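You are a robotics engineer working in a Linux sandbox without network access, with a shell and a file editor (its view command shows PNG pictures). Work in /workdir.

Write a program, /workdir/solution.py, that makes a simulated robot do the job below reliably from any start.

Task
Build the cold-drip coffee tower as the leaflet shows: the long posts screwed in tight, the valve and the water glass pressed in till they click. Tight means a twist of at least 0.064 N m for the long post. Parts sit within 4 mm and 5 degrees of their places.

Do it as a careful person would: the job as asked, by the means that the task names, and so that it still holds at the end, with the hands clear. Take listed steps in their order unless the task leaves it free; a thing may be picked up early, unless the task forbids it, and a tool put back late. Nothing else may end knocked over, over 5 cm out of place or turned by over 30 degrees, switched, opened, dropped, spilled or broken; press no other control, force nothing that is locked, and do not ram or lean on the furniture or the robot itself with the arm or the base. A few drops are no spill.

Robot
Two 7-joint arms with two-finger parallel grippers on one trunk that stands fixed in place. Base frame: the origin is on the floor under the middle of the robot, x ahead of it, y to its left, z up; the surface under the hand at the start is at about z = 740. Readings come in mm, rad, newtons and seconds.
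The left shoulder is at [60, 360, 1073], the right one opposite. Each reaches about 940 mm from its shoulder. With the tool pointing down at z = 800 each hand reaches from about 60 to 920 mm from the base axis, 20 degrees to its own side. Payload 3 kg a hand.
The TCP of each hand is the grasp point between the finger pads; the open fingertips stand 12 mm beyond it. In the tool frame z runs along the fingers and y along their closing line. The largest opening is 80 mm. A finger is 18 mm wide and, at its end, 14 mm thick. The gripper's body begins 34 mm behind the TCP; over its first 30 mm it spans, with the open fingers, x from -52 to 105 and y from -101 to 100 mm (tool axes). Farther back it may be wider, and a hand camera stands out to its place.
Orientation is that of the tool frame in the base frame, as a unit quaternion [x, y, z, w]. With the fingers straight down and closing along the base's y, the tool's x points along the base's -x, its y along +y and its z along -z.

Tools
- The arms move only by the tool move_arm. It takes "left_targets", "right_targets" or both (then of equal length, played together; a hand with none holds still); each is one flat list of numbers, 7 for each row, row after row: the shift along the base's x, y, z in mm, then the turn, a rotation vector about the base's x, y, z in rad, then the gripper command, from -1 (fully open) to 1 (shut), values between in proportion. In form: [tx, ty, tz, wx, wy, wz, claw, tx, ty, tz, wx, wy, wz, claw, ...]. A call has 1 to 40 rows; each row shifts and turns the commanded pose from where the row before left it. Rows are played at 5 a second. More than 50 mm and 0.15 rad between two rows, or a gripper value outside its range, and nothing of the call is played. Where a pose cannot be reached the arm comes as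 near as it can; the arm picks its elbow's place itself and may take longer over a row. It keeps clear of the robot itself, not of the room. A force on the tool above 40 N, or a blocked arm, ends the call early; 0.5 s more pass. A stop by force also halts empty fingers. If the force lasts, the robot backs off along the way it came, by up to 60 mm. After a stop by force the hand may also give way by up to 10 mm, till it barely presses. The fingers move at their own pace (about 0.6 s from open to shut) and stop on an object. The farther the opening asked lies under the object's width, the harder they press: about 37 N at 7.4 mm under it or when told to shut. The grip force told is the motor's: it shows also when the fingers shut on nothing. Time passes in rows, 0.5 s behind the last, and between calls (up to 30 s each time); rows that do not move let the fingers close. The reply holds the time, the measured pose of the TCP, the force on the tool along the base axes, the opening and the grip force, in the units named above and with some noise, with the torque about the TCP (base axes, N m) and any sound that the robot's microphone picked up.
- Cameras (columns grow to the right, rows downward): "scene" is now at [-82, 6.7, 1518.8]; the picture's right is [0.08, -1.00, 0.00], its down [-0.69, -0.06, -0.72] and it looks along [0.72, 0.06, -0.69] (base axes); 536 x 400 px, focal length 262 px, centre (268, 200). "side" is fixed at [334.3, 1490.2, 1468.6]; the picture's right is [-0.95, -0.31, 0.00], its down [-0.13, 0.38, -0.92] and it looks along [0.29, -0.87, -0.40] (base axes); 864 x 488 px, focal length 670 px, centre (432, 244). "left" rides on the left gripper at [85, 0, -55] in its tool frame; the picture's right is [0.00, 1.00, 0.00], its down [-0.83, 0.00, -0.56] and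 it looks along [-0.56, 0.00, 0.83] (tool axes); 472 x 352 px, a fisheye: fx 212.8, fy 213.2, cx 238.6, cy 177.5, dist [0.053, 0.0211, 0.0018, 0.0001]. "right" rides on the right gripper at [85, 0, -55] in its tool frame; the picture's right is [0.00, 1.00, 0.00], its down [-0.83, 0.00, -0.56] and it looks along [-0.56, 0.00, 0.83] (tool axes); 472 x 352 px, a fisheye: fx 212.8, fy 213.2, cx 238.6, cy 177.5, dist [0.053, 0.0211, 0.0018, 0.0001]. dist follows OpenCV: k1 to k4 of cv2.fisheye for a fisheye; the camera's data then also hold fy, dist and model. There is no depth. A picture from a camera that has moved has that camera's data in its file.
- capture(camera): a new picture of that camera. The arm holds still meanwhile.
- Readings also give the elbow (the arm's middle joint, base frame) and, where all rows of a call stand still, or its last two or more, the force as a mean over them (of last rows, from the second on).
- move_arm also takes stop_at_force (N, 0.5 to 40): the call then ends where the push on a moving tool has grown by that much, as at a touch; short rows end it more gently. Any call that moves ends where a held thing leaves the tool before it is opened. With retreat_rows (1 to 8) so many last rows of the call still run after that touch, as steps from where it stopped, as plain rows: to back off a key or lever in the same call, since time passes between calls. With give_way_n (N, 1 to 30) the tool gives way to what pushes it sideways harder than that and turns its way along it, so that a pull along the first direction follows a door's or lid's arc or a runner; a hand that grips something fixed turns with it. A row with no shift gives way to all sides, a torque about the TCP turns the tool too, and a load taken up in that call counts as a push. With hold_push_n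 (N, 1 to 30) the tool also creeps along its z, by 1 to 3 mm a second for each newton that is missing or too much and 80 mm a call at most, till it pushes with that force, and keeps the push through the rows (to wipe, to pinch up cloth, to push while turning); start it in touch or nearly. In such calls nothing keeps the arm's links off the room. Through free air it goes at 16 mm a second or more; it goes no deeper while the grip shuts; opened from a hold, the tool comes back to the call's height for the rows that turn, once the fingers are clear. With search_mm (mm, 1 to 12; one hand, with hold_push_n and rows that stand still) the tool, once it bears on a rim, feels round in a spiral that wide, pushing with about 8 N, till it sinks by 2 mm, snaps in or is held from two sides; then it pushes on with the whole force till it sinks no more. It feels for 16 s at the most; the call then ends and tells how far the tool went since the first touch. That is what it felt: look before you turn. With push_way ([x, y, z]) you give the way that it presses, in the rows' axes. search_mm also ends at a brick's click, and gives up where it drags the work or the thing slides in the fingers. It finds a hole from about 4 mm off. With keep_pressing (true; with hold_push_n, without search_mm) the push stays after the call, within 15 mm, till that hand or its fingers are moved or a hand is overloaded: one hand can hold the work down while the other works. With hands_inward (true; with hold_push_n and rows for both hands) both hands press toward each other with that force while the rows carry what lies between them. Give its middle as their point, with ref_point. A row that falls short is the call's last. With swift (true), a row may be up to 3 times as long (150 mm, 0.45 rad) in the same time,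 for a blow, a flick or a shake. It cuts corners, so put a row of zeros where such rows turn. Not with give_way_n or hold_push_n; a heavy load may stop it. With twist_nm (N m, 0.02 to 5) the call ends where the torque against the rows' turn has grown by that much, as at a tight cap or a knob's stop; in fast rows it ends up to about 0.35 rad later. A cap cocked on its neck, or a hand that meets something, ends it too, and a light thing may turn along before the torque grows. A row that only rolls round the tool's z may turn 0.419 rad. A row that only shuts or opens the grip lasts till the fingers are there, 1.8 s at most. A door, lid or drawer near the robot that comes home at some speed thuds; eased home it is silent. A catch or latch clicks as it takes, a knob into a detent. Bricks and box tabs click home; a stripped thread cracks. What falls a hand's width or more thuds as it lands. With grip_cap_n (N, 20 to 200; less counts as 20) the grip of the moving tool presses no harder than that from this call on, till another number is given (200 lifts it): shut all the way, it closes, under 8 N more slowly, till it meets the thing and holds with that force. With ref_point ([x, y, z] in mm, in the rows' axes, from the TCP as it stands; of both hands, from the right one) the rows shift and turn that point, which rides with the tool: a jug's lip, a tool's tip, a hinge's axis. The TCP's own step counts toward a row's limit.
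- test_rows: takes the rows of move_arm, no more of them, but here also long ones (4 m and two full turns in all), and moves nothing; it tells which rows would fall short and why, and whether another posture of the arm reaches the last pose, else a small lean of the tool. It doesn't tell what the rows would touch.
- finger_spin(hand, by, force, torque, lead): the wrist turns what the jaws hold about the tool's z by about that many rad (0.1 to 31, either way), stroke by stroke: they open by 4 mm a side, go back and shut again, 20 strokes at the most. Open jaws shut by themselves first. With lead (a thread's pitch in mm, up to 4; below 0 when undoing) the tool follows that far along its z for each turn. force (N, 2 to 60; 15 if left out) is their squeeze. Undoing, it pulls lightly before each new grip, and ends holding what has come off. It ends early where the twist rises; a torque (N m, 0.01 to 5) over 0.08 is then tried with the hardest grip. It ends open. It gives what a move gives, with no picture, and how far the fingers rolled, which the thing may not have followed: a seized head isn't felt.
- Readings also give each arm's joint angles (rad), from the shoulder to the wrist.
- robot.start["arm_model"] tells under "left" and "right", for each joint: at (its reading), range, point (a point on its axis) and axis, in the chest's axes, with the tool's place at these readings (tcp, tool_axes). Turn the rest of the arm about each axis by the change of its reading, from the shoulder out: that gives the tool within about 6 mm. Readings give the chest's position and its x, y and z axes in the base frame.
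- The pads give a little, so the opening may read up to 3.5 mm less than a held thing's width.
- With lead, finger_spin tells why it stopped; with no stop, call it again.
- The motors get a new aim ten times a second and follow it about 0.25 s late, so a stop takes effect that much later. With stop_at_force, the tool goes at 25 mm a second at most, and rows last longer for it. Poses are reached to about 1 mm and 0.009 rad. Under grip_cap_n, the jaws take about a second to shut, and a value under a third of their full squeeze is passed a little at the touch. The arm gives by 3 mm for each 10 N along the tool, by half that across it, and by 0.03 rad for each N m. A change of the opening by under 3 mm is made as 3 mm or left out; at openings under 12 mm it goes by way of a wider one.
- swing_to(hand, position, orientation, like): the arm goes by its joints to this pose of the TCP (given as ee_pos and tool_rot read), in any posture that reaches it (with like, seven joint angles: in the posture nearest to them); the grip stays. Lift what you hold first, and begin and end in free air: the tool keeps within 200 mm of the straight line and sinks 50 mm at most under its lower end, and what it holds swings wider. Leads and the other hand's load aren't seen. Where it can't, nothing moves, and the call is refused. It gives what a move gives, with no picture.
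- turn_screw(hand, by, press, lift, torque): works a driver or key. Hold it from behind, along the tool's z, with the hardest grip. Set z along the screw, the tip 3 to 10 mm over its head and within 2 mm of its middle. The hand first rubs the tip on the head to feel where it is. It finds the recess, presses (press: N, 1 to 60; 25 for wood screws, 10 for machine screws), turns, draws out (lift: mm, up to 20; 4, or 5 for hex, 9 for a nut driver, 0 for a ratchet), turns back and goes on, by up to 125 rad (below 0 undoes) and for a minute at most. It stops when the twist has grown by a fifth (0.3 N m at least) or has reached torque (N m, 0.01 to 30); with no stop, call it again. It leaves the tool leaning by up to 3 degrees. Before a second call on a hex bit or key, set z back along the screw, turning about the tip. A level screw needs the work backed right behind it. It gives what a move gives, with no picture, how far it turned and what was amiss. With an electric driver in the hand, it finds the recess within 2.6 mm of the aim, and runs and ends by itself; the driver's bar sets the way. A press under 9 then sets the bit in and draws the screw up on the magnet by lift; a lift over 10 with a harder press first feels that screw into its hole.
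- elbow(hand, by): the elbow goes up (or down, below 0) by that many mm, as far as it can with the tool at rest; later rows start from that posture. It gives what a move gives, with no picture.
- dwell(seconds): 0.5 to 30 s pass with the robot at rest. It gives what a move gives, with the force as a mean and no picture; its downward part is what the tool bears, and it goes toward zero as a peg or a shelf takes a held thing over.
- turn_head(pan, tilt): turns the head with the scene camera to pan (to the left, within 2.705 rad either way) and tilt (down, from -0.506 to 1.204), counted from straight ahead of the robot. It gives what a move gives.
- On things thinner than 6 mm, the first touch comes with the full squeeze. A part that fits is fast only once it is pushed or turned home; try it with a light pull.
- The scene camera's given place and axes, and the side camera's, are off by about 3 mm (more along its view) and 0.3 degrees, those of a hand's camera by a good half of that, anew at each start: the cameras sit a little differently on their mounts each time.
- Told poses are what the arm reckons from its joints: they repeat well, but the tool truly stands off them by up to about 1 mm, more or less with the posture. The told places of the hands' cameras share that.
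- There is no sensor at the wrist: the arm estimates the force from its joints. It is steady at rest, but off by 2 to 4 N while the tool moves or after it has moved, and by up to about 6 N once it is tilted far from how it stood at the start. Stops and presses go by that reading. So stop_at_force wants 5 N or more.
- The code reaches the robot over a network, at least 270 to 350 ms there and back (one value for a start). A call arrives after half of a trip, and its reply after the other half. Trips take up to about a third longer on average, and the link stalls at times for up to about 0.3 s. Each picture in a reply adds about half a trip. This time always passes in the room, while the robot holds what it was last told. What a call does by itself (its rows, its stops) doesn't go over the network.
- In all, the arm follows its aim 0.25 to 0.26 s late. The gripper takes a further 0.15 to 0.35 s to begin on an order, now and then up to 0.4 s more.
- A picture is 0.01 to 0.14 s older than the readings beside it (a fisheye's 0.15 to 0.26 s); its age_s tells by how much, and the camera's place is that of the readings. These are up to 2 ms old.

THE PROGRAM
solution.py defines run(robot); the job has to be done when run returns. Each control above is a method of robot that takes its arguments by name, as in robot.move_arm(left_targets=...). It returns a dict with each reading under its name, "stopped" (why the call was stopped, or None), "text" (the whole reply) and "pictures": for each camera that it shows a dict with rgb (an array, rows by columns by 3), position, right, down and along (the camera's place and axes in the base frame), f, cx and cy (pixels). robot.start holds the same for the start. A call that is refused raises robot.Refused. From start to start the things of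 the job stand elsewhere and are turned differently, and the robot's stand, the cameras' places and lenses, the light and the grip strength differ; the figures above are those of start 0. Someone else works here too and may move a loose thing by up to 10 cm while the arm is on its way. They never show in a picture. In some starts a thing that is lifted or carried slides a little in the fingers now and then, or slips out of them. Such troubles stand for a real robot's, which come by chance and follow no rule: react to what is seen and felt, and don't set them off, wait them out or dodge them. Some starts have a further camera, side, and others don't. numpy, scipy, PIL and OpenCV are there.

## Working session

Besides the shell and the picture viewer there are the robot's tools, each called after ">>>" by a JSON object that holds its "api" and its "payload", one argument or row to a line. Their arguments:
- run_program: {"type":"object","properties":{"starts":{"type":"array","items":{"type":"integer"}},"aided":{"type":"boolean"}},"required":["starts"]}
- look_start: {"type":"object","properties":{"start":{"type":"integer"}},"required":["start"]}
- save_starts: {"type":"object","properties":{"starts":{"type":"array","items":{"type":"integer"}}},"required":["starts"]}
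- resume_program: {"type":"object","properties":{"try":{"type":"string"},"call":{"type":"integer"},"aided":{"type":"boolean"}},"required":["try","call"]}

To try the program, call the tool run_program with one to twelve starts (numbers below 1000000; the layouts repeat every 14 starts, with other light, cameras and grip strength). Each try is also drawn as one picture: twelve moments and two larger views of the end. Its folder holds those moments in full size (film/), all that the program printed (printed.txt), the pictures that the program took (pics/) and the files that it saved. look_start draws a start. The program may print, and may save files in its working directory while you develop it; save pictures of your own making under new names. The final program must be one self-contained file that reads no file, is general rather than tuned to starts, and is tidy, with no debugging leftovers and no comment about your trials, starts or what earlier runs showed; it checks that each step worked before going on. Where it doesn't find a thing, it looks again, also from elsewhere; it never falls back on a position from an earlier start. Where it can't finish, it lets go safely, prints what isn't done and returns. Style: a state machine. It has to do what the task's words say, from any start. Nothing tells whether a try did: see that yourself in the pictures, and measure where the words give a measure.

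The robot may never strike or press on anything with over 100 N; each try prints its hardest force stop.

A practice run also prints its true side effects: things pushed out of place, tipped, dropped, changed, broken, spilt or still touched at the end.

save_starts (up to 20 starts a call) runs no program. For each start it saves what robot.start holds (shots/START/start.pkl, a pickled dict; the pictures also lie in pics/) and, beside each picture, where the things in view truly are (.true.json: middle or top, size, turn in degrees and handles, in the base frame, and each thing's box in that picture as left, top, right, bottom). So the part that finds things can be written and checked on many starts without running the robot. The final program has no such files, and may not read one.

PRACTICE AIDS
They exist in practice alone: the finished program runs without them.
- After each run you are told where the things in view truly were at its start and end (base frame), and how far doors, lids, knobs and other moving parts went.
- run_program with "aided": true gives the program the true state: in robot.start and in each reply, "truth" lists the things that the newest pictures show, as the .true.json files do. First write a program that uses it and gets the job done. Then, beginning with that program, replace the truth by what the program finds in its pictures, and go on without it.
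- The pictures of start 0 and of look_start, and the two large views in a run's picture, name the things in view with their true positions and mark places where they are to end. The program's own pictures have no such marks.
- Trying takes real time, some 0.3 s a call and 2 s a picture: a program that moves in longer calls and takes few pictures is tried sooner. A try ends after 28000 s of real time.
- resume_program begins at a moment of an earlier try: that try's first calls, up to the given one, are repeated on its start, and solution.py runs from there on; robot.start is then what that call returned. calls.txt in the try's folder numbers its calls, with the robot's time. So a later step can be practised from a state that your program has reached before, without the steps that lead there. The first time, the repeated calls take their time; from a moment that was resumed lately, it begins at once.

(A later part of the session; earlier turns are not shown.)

```bash
cd /workdir; ls -la . src dev v | head -150; wc -l src/*; cat mk.sh; cat dev/ed.py
```

```text
.:
total 156
drwxr-xr-x  9 agent agent   4096 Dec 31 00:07 .
drwxr-xr-x 22 root  root    4096 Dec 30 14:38 ..
drwxr-xr-x  2 agent agent   4096 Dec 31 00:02 dev
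-rwxr-xr-x  1 agent agent    331 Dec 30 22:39 mk.sh
-rwxr-xr-x  1 agent agent    215 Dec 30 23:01 nt.sh
drwxr-xr-x  2 agent agent   4096 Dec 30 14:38 pics
-rwxr-xr-x  1 agent agent    157 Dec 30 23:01 rs.sh
drwxr-xr-x 54 agent agent   4096 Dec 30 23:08 runs
drwxr-xr-x 28 agent agent   4096 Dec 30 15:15 shots
-rw-r--r--  1 agent agent 104472 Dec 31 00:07 solution.py
drwxr-xr-x  2 agent agent   4096 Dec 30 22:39 src
drwxr-xr-x  3 agent agent   4096 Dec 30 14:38 start0
drwxr-xr-x  4 agent agent   4096 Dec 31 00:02 v

dev:
total 184
drwxr-xr-x 2 agent agent 4096 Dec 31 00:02 .
drwxr-xr-x 9 agent agent 4096 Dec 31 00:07 ..
-rw-r--r-- 1 agent agent 1586 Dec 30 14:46 cam.py
-rw-r--r-- 1 agent agent 2287 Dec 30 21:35 data.py
-rw-r--r-- 1 agent agent 4400 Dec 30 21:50 dims.py
-rw-r--r-- 1 agent agent  563 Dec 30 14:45 e1.py
-rw-r--r-- 1 agent agent 1480 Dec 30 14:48 e2.py
-rw-r--r-- 1 agent agent 1743 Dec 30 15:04 e3.py
-rw-r--r-- 1 agent agent  406 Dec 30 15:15 e4.py
-rw-r--r-- 1 agent agent 1144 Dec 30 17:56 e5.py
-rw-r--r-- 1 agent agent 1725 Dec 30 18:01 e6.py
-rw-r--r-- 1 agent agent 2064 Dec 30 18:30 e7.py
-rw-r--r-- 1 agent agent 1493 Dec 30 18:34 e8.py
-rw-r--r-- 1 agent agent  432 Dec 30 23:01 ed.py
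-rw-r--r-- 1 agent agent 1873 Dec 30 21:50 gmm.py
-rw-r--r-- 1 agent agent 1264 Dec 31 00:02 gv.py
-rw-r--r-- 1 agent agent 4423 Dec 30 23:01 harness.py
-rw-r--r-- 1 agent agent  971 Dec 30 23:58 hv.py
-rw-r--r-- 1 agent agent 3741 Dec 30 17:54 kin.py
-rw-r--r-- 1 agent agent 1854 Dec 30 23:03 lab.py
-rw-r--r-- 1 agent agent 2663 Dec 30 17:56 lib0.py
-rw-r--r-- 1 agent agent 1689 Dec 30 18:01 lib1.py
-rw-r--r-- 1 agent agent  448 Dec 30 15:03 mont.py
-rwxr-xr-x 1 agent agent  216 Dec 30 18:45 par.sh
-rw-r--r-- 1 agent agent  839 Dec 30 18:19 prof.py
-rw-r--r-- 1 agent agent  642 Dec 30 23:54 pv.py
-rw-r--r-- 1 agent agent 5363 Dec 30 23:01 render.py
-rw-r--r-- 1 agent agent 1718 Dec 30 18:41 t1.py
-rw-r--r-- 1 agent agent 1244 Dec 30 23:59 t10.py
-rw-r--r-- 1 agent agent 1478 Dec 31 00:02 t11.py
-rw-r--r-- 1 agent agent 1342 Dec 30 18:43 t2.py
-rw-r--r-- 1 agent agent  653 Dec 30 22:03 t3.py
-rw-r--r-- 1 agent agent  656 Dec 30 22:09 t4.py
-rw-r--r-- 1 agent agent  364 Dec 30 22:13 t5.py
-rw-r--r-- 1 agent agent  513 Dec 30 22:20 t6.py
-rw-r--r-- 1 agent agent  687 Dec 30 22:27 t7.py
-rw-r--r-- 1 agent agent  369 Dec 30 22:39 t8.py
-rw-r--r-- 1 agent agent  890 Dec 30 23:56 t9.py
-rw-r--r-- 1 agent agent  756 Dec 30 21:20 t_arm.py
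-rw-r--r-- 1 agent agent 1037 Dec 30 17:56 t_kin.py
-rw-r--r-- 1 agent agent 2074 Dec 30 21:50 train.py
-rw-r--r-- 1 agent agent  277 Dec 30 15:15 truth.py
-rw-r--r-- 1 agent agent  387 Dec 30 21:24 x1.py

src:
total 124
drwxr-xr-x 2 agent agent  4096 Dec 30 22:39 .
drwxr-xr-x 9 agent agent  4096 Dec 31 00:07 ..
-rw-r--r-- 1 agent agent  2677 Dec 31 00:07 s0_base.py
-rw-r--r-- 1 agent agent 12779 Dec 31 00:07 s1_shapes.py
-rw-r--r-- 1 agent agent  2475 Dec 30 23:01 s2_scene.py
-rw-r--r-- 1 agent agent 22963 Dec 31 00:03 s3_vision.py
-rw-r--r-- 1 agent agent 10543 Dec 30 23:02 s4_world.py
-rw-r--r-- 1 agent agent  8637 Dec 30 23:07 s5_arm.py
-rw-r--r-- 1 agent agent 11175 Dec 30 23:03 s6_plan.py
-rw-r--r-- 1 agent agent  7405 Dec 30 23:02 s7_hand.py
-rw-r--r-- 1 agent agent 21395 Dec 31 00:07 s8_job.py

v:
total 89164
drwxr-xr-x 4 agent agent     4096 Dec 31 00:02 .
drwxr-xr-x 9 agent agent     4096 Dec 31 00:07 ..
-rw-r--r-- 1 agent agent   580769 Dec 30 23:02 a.png
-rw-r--r-- 1 agent agent  1042444 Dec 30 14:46 a0.png
-rw-r--r-- 1 agent agent  1025627 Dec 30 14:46 a1.png
-rw-r--r-- 1 agent agent   590545 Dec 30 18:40 b.png
-rw-r--r-- 1 agent agent  1326051 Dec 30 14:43 c.png
-rw-r--r-- 1 agent agent    99653 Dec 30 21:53 dim_c003_start0.pkl
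-rw-r--r-- 1 agent agent    99653 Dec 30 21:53 dim_c008_start1.pkl
-rw-r--r-- 1 agent agent    99653 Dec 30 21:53 dim_c008_start10.pkl
-rw-r--r-- 1 agent agent    99653 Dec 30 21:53 dim_c008_start6.pkl
-rw-r--r-- 1 agent agent    99653 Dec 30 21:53 dim_c008_start9.pkl
-rw-r--r-- 1 agent agent    99653 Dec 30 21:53 dim_c009_start2.pkl
-rw-r--r-- 1 agent agent    99653 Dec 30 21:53 dim_c009_start3.pkl
-rw-r--r-- 1 agent agent    99653 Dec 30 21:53 dim_c009_start5.pkl
-rw-r--r-- 1 agent agent    99653 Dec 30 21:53 dim_c009_start6.pkl
-rw-r--r-- 1 agent agent    99653 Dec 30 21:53 dim_c009_start7.pkl
-rw-r--r-- 1 agent agent    96117 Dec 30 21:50 dim_s0.pkl
-rw-r--r-- 1 agent agent    96117 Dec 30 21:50 dim_s1.pkl
-rw-r--r-- 1 agent agent    96117 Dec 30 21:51 dim_s10.pkl
-rw-r--r-- 1 agent agent    96117 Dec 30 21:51 dim_s11.pkl
-rw-r--r-- 1 agent agent    96117 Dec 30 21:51 dim_s12.pkl
-rw-r--r-- 1 agent agent    96117 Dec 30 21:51 dim_s13.pkl
-rw-r--r-- 1 agent agent    96117 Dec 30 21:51 dim_s2.pkl
-rw-r--r-- 1 agent agent    96117 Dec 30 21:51 dim_s3.pkl
-rw-r--r-- 1 agent agent    96117 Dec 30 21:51 dim_s4.pkl
-rw-r--r-- 1 agent agent    96117 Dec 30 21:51 dim_s5.pkl
-rw-r--r-- 1 agent agent    96117 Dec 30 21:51 dim_s6.pkl
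-rw-r--r-- 1 agent agent    96117 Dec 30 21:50 dim_s7.pkl
-rw-r--r-- 1 agent agent    96117 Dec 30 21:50 dim_s8.pkl
-rw-r--r-- 1 agent agent    96117 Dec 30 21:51 dim_s9.pkl
-rw-r--r-- 1 agent agent     1226 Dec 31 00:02 glass_cases.pkl
-rw-r--r-- 1 agent agent      822 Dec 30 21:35 gt0.pkl
-rw-r--r-- 1 agent agent      822 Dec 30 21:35 gt1.pkl
-rw-r--r-- 1 agent agent      822 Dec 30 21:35 gt10.pkl
-rw-r--r-- 1 agent agent      822 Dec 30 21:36 gt11.pkl
-rw-r--r-- 1 agent agent      822 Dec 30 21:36 gt12.pkl
-rw-r--r-- 1 agent agent      822 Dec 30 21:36 gt13.pkl
-rw-r--r-- 1 agent agent      822 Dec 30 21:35 gt2.pkl
-rw-r--r-- 1 agent agent      822 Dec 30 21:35 gt3.pkl
-rw-r--r-- 1 agent agent      822 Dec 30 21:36 gt4.pkl
-rw-r--r-- 1 agent agent      822 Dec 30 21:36 gt5.pkl
-rw-r--r-- 1 agent agent      822 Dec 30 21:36 gt6.pkl
-rw-r--r-- 1 agent agent      822 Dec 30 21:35 gt7.pkl
-rw-r--r-- 1 agent agent      822 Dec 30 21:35 gt8.pkl
-rw-r--r-- 1 agent agent      822 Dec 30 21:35 gt9.pkl
-rw-r--r-- 1 agent agent  1611770 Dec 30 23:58 hv.png
-rw-r--r-- 1 agent agent  2603111 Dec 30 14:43 m0.png
-rw-r--r-- 1 agent agent  2639948 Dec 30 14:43 m1.png
-rw-r--r-- 1 agent agent  1869830 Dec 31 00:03 o.png
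-rw-r--r-- 1 agent agent     1119 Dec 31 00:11 o1
-rw-r--r-- 1 agent agent      808 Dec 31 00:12 o2
-rw-r--r-- 1 agent agent     1165 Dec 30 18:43 poses0.pkl
-rw-r--r-- 1 agent agent     1165 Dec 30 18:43 poses1.pkl
-rw-r--r-- 1 agent agent     1165 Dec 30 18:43 poses10.pkl
-rw-r--r-- 1 agent agent     1165 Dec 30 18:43 poses11.pkl
-rw-r--r-- 1 agent agent     1165 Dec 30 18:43 poses2.pkl
-rw-r--r-- 1 agent agent     1165 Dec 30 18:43 poses3.pkl
-rw-r--r-- 1 agent agent     1165 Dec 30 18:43 poses4.pkl
-rw-r--r-- 1 agent agent     1165 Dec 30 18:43 poses5.pkl
-rw-r--r-- 1 agent agent     1165 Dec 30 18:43 poses6.pkl
-rw-r--r-- 1 agent agent     1165 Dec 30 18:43 poses7.pkl
-rw-r--r-- 1 agent agent     1165 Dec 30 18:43 poses8.pkl
-rw-r--r-- 1 agent agent     1165 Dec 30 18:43 poses9.pkl
-rw-r--r-- 1 agent agent   726631 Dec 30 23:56 pv.png
-rw-r--r-- 1 agent agent   925624 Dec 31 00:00 s1.png
-rw-r--r-- 1 agent agent   796451 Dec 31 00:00 s9.png
-rw-r--r-- 1 agent agent  1481848 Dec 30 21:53 samp0.npy
-rw-r--r-- 1 agent agent  1506488 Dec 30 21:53 samp1.npy
-rw-r--r-- 1 agent agent  1454968 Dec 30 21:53 samp10.npy
-rw-r--r-- 1 agent agent  1477888 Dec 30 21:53 samp11.npy
    84 src/s0_base.py
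   233 src/s1_shapes.py
    47 src/s2_scene.py
   405 src/s3_vision.py
   183 src/s4_world.py
   160 src/s5_arm.py
   209 src/s6_plan.py
   149 src/s7_hand.py
   452 src/s8_job.py
  1922 total
#!/bin/bash
# mk.sh clean      -> clean solution.py
# mk.sh [dev/x.py] -> with harness (and that experiment)
cd /workdir
if [ "$1" = clean ]; then cat src/s*.py | grep -v '# DEBUG$' > solution.py; else cat src/s*.py dev/harness.py "$@" > solution.py; fi
python3 -m py_compile solution.py && rm -rf __pycache__ && wc -l solution.py
def sub(p,a,b):
    p='/workdir/src/'+p if '/' not in p else p
    s=open(p).read(); assert s.count(a)==1,(p,s.count(a),a); open(p,'w').write(s.replace(a,b))
def cut(p,a,b,new):
    """replace from the start of a up to (not including) b"""
    p='/workdir/src/'+p if '/' not in p else p
    s=open(p).read(); assert s.count(a)==1,(p,s.count(a),a); i=s.index(a); j=s.index(b,i+1) if b else len(s); open(p,'w').write(s[:i]+new+s[j:])
```

```bash
cd /workdir; cat src/s0*.py src/s1*.py
```

```text
"""Builds the cold-drip coffee tower.

The hand cameras find the parts by fitting models of them to the pictures. A planner picks a grip that
suits both where a part lies and where it goes, and lays the part down in between if there is none.
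A state machine takes the leaflet's steps in turn and checks each before the next. Units: mm, rad, N.
"""
import math
from collections import Counter
from contextlib import suppress
from functools import cache, cached_property
from itertools import combinations, product
from typing import NamedTuple

import cv2
import numpy as np
from numpy.linalg import inv, norm
from scipy.spatial.transform import Rotation

# ---------------------------------------------------------------------------------------------- geometry

X, Y, Z = np.eye(3)


def unit(v):
    v = np.asarray(v, float)
    return v / np.maximum(norm(v, axis=-1, keepdims=True), 1e-12)


def mul(R, v):
    return (R @ np.asarray(v, float)[..., None])[..., 0]


def turn(axis, angle):
    """Rotation matrices about one unit axis, for an array of angles."""
    k = np.array([[0, -axis[2], axis[1]], [axis[2], 0, -axis[0]], [-axis[1], axis[0], 0]])
    angle = np.asarray(angle, float)[..., None, None]
    return np.eye(3) + np.sin(angle) * k + (1 - np.cos(angle)) * (k @ k)


def spin(rotvec):
    return Rotation.from_rotvec(rotvec).as_matrix()


def rotvec(R):
    return Rotation.from_matrix(R).as_rotvec()


def frame(p=(0, 0, 0), R=np.eye(3)):
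    """4 x 4 poses from places and rotation matrices."""
    p, R = np.asarray(p, float), np.asarray(R, float)
    T = np.zeros(np.broadcast_shapes(p.shape[:-1], R.shape[:-2]) + (4, 4))
    T[..., :3, :3], T[..., :3, 3], T[..., 3, 3] = R, p, 1
    return T


def place(T, points):
    """Points (n, 3) given in the frames T (..., 4, 4), as (..., n, 3)."""
    return np.asarray(points) @ T[..., :3, :3].swapaxes(-1, -2) + T[..., None, :3, 3]


def axes(z, towards=X):
    """Rotation matrices with this z axis and the x axis as near to `towards` as it can be."""
    z = unit(z)
    y = unit(np.cross(z, np.asarray(towards, float) + [0, 1e-5, 2e-5]))
    return np.stack([np.cross(y, z), y, np.broadcast_to(z, y.shape)], -1)


def grid(*ranges):
    return np.stack(np.meshgrid(*ranges, indexing='ij'), -1).reshape(-1, len(ranges))


def span(low, high, step):
    return np.linspace(low, high, max(1, math.ceil(abs(high - low) / step - 1e-9)) + 1)


def angle_between(u, v):
    return np.arccos(np.clip((unit(u) * unit(v)).sum(-1), -1, 1))


def angle_about(axis, u, v):
    """The turn about an axis that takes u towards v."""
    return np.arctan2(np.cross(u, v) @ axis, (u * v).sum(-1) - (u @ axis) * (v @ axis))


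# ------------------------------------------------------------------------------------------------ shapes

WOOD, BIRCH, WALNUT, BRASS, GLASS, STEEL, WHITE, BLACK, FLOOR, CLOTH, GROUNDS, HOLE, INK = range(13)
FAMILY = np.array([WOOD, BIRCH, WALNUT, BRASS, GLASS, GLASS, GLASS, BLACK, FLOOR, CLOTH, BLACK, BLACK, GLASS])


class Round:
    """A solid of revolution about z. Its profile runs outward, up and inward through corners
    (radius, height, material of the face that follows). `lines` are thin rings drawn round it."""
    CELL, MARGIN = 0.5, 30

    def __init__(self, *profile, lines=()):
        self.a, self.lines = np.array(profile, float)[:, :2], lines
        self.b = np.roll(self.a, -1, 0)
        self.material = np.array([corner[2] for corner in profile])
        self.normal = unit((self.b - self.a)[:, ::-1] * [1, -1])
        self.faces = np.flatnonzero(self.a[:, 0] + self.b[:, 0] > 0)
        self.low, self.high = np.array([0, self.a[:, 1].min() - self.MARGIN]), self.a.max(0) + self.MARGIN

    @cached_property
    def table(self):
        """Signed distance and nearest material over a grid of radius and height."""
        ranges = [np.arange(low, high + self.CELL, self.CELL) for low, high in zip(self.low, self.high)]
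        q = grid(*ranges)[:, None] + 1e-4
        a, d = self.a[self.faces], (self.b - self.a)[self.faces]
        t = np.clip(((q - a) * d).sum(-1) / (d * d).sum(-1), 0, 1)
        gap = norm(q - a - t[..., None] * d, axis=-1)
        t = (q[..., 1] - a[:, 1]) / (d[:, 1] + 1e-9)
        inside = ((t > 0) & (t < 1) & (a[:, 0] + t * d[:, 0] > q[..., 0])).sum(1) % 2
        size = [len(r) for r in ranges]
        return (gap.min(1) * (1 - 2 * inside)).reshape(size), self.material[self.faces][gap.argmin(1)].reshape(size)

    def probe(self, P):
        """Signed distance and nearest material at the points P."""
        r, z = np.hypot(P[..., 0], P[..., 1]), P[..., 2]
        near_r, near_z = np.minimum(r, self.high[0]), np.clip(z, self.low[1], self.high[1])
        cell = (near_r / self.CELL + 0.5).astype(int), ((near_z - self.low[1]) / self.CELL + 0.5).astype(int)
        return self.table[0][cell] + np.hypot(r - near_r, z - near_z), self.table[1][cell]

    def surface(self, step):
        rings = []
        for a, b in zip(self.a[self.faces], self.b[self.faces]):
            for t in span(0, 1, step / norm(b - a))[:-1]:
                r, z = a + t * (b - a)
                angle = span(0, 2 * np.pi, min(step / max(r, 0.1), 1))[:-1]
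                rings.append(np.c_[r * np.cos(angle), r * np.sin(angle), np.full(len(angle), z)])
        return np.concatenate(rings)

    def edges(self, eye, step):
        """Outlines and borders of materials seen from eye, as rows of point, tangent, outward way, material."""
        rows, aside, bearing = [], math.hypot(eye[0], eye[1]), math.atan2(eye[1], eye[0])

        def radial(angle, r, z):
            return np.stack(np.broadcast_arrays(r * np.cos(angle), r * np.sin(angle), z), -1)

        for i in self.faces:
            (r, z), (nr, nz), along = self.a[i], self.normal[i], self.b[i] - self.a[i]
            if r > 0:
                angle = bearing + span(0, 2 * np.pi, min(step / r, 0.5))[:-1]
                P, before, after = radial(angle, r, z), radial(angle, *self.normal[i - 1]), radial(angle, nr, nz)
                sees_before, sees_after = (((eye - P) * n).sum(1) > 0 for n in (before, after))
                convex = self.normal[i - 1] @ along < -1e-6
                outline = (sees_before != sees_after) & convex
                border = sees_before & sees_after & (self.material[i - 1] != self.material[i])
                way = np.where(outline[:, None], before + after, radial(angle, *along))
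                material = np.where(sees_before, self.material[i - 1], self.material[i])
                rows.append(np.c_[P, radial(angle + np.pi / 2, 1, 0), way, material][outline | border])
            cos = (nr * r - nz * (eye[2] - z)) / (nr * aside) if nr > 0.01 and aside > 0 else 2
            if abs(cos) < 1:
                count = max(1, round(norm(along) / step))
                t = (np.arange(count) + 0.5) / count
                for angle in bearing + math.acos(cos) * np.array([-1, 1]):
                    same = np.r_[radial(angle, *along), radial(angle, nr, nz), self.material[i]]
                    rows.append(np.c_[radial(angle, r + t * along[0], z + t * along[1]), np.tile(same, (count, 1))])
        for r, z in self.lines:
            angle = bearing + span(-1, 1, 2 * step / r) * (aside > 2 * r)
            rows.append(np.c_[radial(angle, r, z), radial(angle + np.pi / 2, 1, 0), np.tile([*Z, INK], (len(angle), 1))])
        return np.concatenate(rows)


class Block:
    """A box between two corners. Only the rim of its top face is looked for."""

    def __init__(self, low, high, material=BLACK):
        self.low, self.high, self.material = np.array(low, float), np.array(high, float), material

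    def probe(self, P):
        q = np.abs(P - (self.low + self.high) / 2) - (self.high - self.low) / 2
        return norm(np.maximum(q, 0), axis=-1) + np.minimum(q.max(-1), 0), np.full(q.shape[:-1], self.material)

    def surface(self, step):
        ranges = [span(low, high, step) for low, high in zip(self.low, self.high)]
        return np.concatenate([grid(*[r[[0, -1]] if i == k else r for i, r in enumerate(ranges)]) for k in range(3)])

    def edges(self, eye, step):
        (x0, y0, _), (x1, y1, z) = self.low, self.high
        corners, rows = np.array([[x0, y0, z], [x1, y0, z], [x1, y1, z], [x0, y1, z]]), []
        for a, b in zip(corners, np.roll(corners, -1, 0)):
            t = span(0, 1, 2 * step / norm(b - a))[1:-1, None]
            same = np.r_[b - a, np.cross(unit(b - a), Z), self.material]
            rows.append(np.c_[a + t * (b - a), np.tile(same, (len(t), 1))])
        return np.concatenate(rows)


class Model:
    """A rigid body: a main solid and further ones at offsets. Its origin is the middle of its foot."""

    def __init__(self, main, *others):
        self.pieces = [(main, np.zeros(3))] + [(solid, np.array(at, float)) for solid, at in others]
        self.rounds = [piece for piece in self.pieces if isinstance(piece[0], Round)]
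        self.skins, self.templates = {}, {}
        points = self.surface(12)
        self.middle = (points.min(0) + points.max(0)) / 2 * (Z if isinstance(main, Round) else 1)
        self.radius = norm(points - self.middle, axis=1).max()

    def distance(self, P, pieces=None):
        return np.min([solid.probe(P - at)[0] for solid, at in pieces or self.pieces], 0)

    def material(self, P):
        gaps, materials = zip(*(solid.probe(P - at) for solid, at in self.pieces))
        return np.choose(np.argmin(gaps, 0), materials)

    def surface(self, step):
        if step not in self.skins:
            self.skins[step] = np.concatenate([solid.surface(step) + at for solid, at in self.pieces])
        return self.skins[step]

    def edges(self, eye, step):
        """Points, tangents, outward ways and inner materials of the edges that the body doesn't hide itself."""
        rows = np.concatenate([solid.edges(eye - at, step) + np.r_[at, [0] * 7] for solid, at in self.pieces])
        P, tangent = rows[:, :3], unit(rows[:, 3:6])
        back = unit(eye - P)
        out = unit(np.cross(tangent, back))
        out *= np.sign((out * rows[:, 6:9]).sum(1))[:, None]
        ticks = np.geomspace(2.5, min(2 * self.radius, 150), 24)
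        gaps = self.distance((P + 0.8 * out * (rows[:, 9:] != INK))[:, None] + ticks[:, None] * back[:, None])
        seen = (gaps.min(1) > -0.3) & (gaps[:, 1:] + gaps[:, :-1] > np.diff(ticks) - 1.5).all(1)
        return P[seen], tangent[seen], out[seen], rows[seen, 9].astype(int)

    def template(self, degrees):
        """How the main solid looks from this far off its axis, on the side of x: points about the middle
        and their materials, first within the outline and then as many just outside it."""
        if degrees not in self.templates:
            solid, cell, count = self.pieces[0][0], max(self.radius / 28, 1), 90
            view = turn(Y, math.radians(degrees))
            ticks, depths = np.arange(-36, 37) * cell, span(self.radius, -self.radius, 1)
            P = (grid(ticks, ticks, depths) @ view.T).reshape(len(ticks) ** 2, -1, 3)
            gap, material = solid.probe(P + self.middle)
            hit, nearest = gap.min(1) < 0.2, gap.min(1)
            first = np.arange(len(P)), np.where(hit, (gap < 0.2).argmax(1), gap.argmin(1))
            rng = np.random.default_rng(0)
            shown = material[first][hit]
            rarity = np.bincount(shown)[shown] ** -0.4
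            inner = rng.choice(np.flatnonzero(hit), count, p=rarity / rarity.sum())
            outer = rng.choice(np.flatnonzero((nearest > cell) & (nearest < 3 * cell + 3)), count)
            chosen = np.r_[inner, outer]
            self.templates[degrees] = P[first][chosen], material[first][chosen]
        return self.templates[degrees]


def ring(outer, inner, height, material):
    return Round((inner, 0, material), (outer, 0, material), (outer, height, material), (inner, height, HOLE))


def holder(outer, inner, height):
    return Round((0, -1, WOOD), (outer, -1, WOOD), (outer, height, WOOD), (inner, height, HOLE), (inner, 0.5, HOLE),
                 (0, 0.5, HOLE))


def spot(radius):
    """The dark mouth of a hole."""
    return Round((0, -0.2, HOLE), (radius, -0.2, HOLE), (radius, 0, HOLE), (0, 0, HOLE))


def circle_of_three(z, start=0.0):
    return [np.array([62 * math.cos(a), 62 * math.sin(a), z]) for a in start + np.arange(3) * 2 * np.pi / 3]


def post(stud_radius, stud, metal, length):
    return Model(Round((0, 0, metal), (stud_radius, 0, metal), (stud_radius, stud, BRASS), (7.2, stud, BRASS),
                       (7.2, length - 13.4, BRASS), (3.35, length - 13.4, STEEL), (3.35, length - 3, STEEL),
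                       (2.1, length, STEEL), (0, length, STEEL)))


BASE = Model(Round((0, 0, WALNUT), (80, 0, WALNUT), (80, 18.1, WALNUT), (30.2, 18.1, HOLE), (30.2, 11.2, WOOD),
                   (0, 11.2, WOOD)), *[(spot(4.95), at) for at in circle_of_three(18.1)])
CUP_SHELF = Model(ring(75.7, 26.05, 11.2, WALNUT), *[(spot(3.9), at) for at in circle_of_three(11.2)],
                  *[(ring(9.9, 4.7, 10.6, BRASS), at) for at in circle_of_three(11.2, np.pi / 3)])
TOP_SHELF = Model(Round((8.7, 0, WALNUT), (75.7, 0, WALNUT), (75.7, 11.2, WALNUT), (19, 11.2, BRASS), (19, 24.1, BRASS),
                        (8.7, 24.1, HOLE)), *[(spot(4), at) for at in circle_of_three(11.2)])
LONG_POST, SHORT_POST = post(5, 11.2, STEEL, 136), post(4, 15.8, BRASS, 88)
FLASK = Model(Round((0, 0, GLASS), (26, 0, GLASS), (29, 2.5, GLASS), (29, 28.9, WHITE), (29, 37.5, GLASS),
                    (29, 44.3, GLASS), (19.8, 59, GLASS), (19.8, 72.1, GLASS), (17.1, 72.1, GLASS), (17.1, 59, GLASS),
                    (26.5, 44, GLASS), (26.5, 4, GLASS), (0, 4, GLASS)))
CUP = Model(Round((0, 0, GLASS), (4.1, 0, GLASS), (4.3, 9, GLASS), (25, 20.6, GLASS), (25, 46.1, GLASS),
                  (29.4, 46.1, GLASS), (29.4, 50.1, GLASS), (25, 50.1, GLASS), (25, 66, GLASS), (22.3, 66, GLASS),
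                  (22.3, 49.2, GROUNDS), (0, 49.2, GROUNDS)))
SCREEN = Model(Round((0, 0, STEEL), (20.4, 0, STEEL), (20.4, 2.8, STEEL), (3, 2.8, STEEL), (3, 19.3, STEEL),
                     (6.45, 19.3, STEEL), (6.45, 34, STEEL), (0, 34, STEEL)))
VALVE = Model(Round((0, 0, STEEL), (1.7, 0, STEEL), (2.5, 10, STEEL), (8.3, 15.5, STEEL), (8.3, 40, BLACK),
                    (14.8, 40, BLACK), (14.8, 55.8, BLACK), (5.8, 55.8, BLACK), (5.8, 44, BLACK), (0, 44, BLACK)))
WATER_GLASS = Model(Round((0, 0, BRASS), (3.7, 0, BRASS), (5.6, 3, BRASS), (5.6, 10.9, GLASS), (24, 19.7, GLASS),
                          (29, 32.4, GLASS), (29, 79, GLASS), (26.5, 79, GLASS), (26.5, 33, GLASS), (22, 22, GLASS),
                          (0, 14, GLASS), lines=[(29, z) for z in (40, 50, 60, 70)]))
LID = Model(Round((0, 0, WALNUT), (23.8, 0, WALNUT), (23.8, 6.7, WALNUT), (29.4, 6.7, WALNUT), (29.4, 11.2, WALNUT),
                  (8, 14.2, BRASS), (8, 29, BRASS), (0, 29, BRASS)))


class Thing:
    """A model at a pose."""

    def __init__(self, name, model, T=None):
        self.name, self.model, self.T = name, model, T

    @cached_property
    def middle(self):
        return place(self.T, [self.model.middle])[0]

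    @cached_property
    def top(self):
        return place(self.T, self.model.surface(12))[:, 2].max()

    @property
    def axis(self):
        return self.T[:3, 2]

    def at(self, T):
        return Thing(self.name, self.model, T)

    def distance(self, P):
        return self.model.distance((P - self.T[:3, 3]) @ self.T[:3, :3])
```

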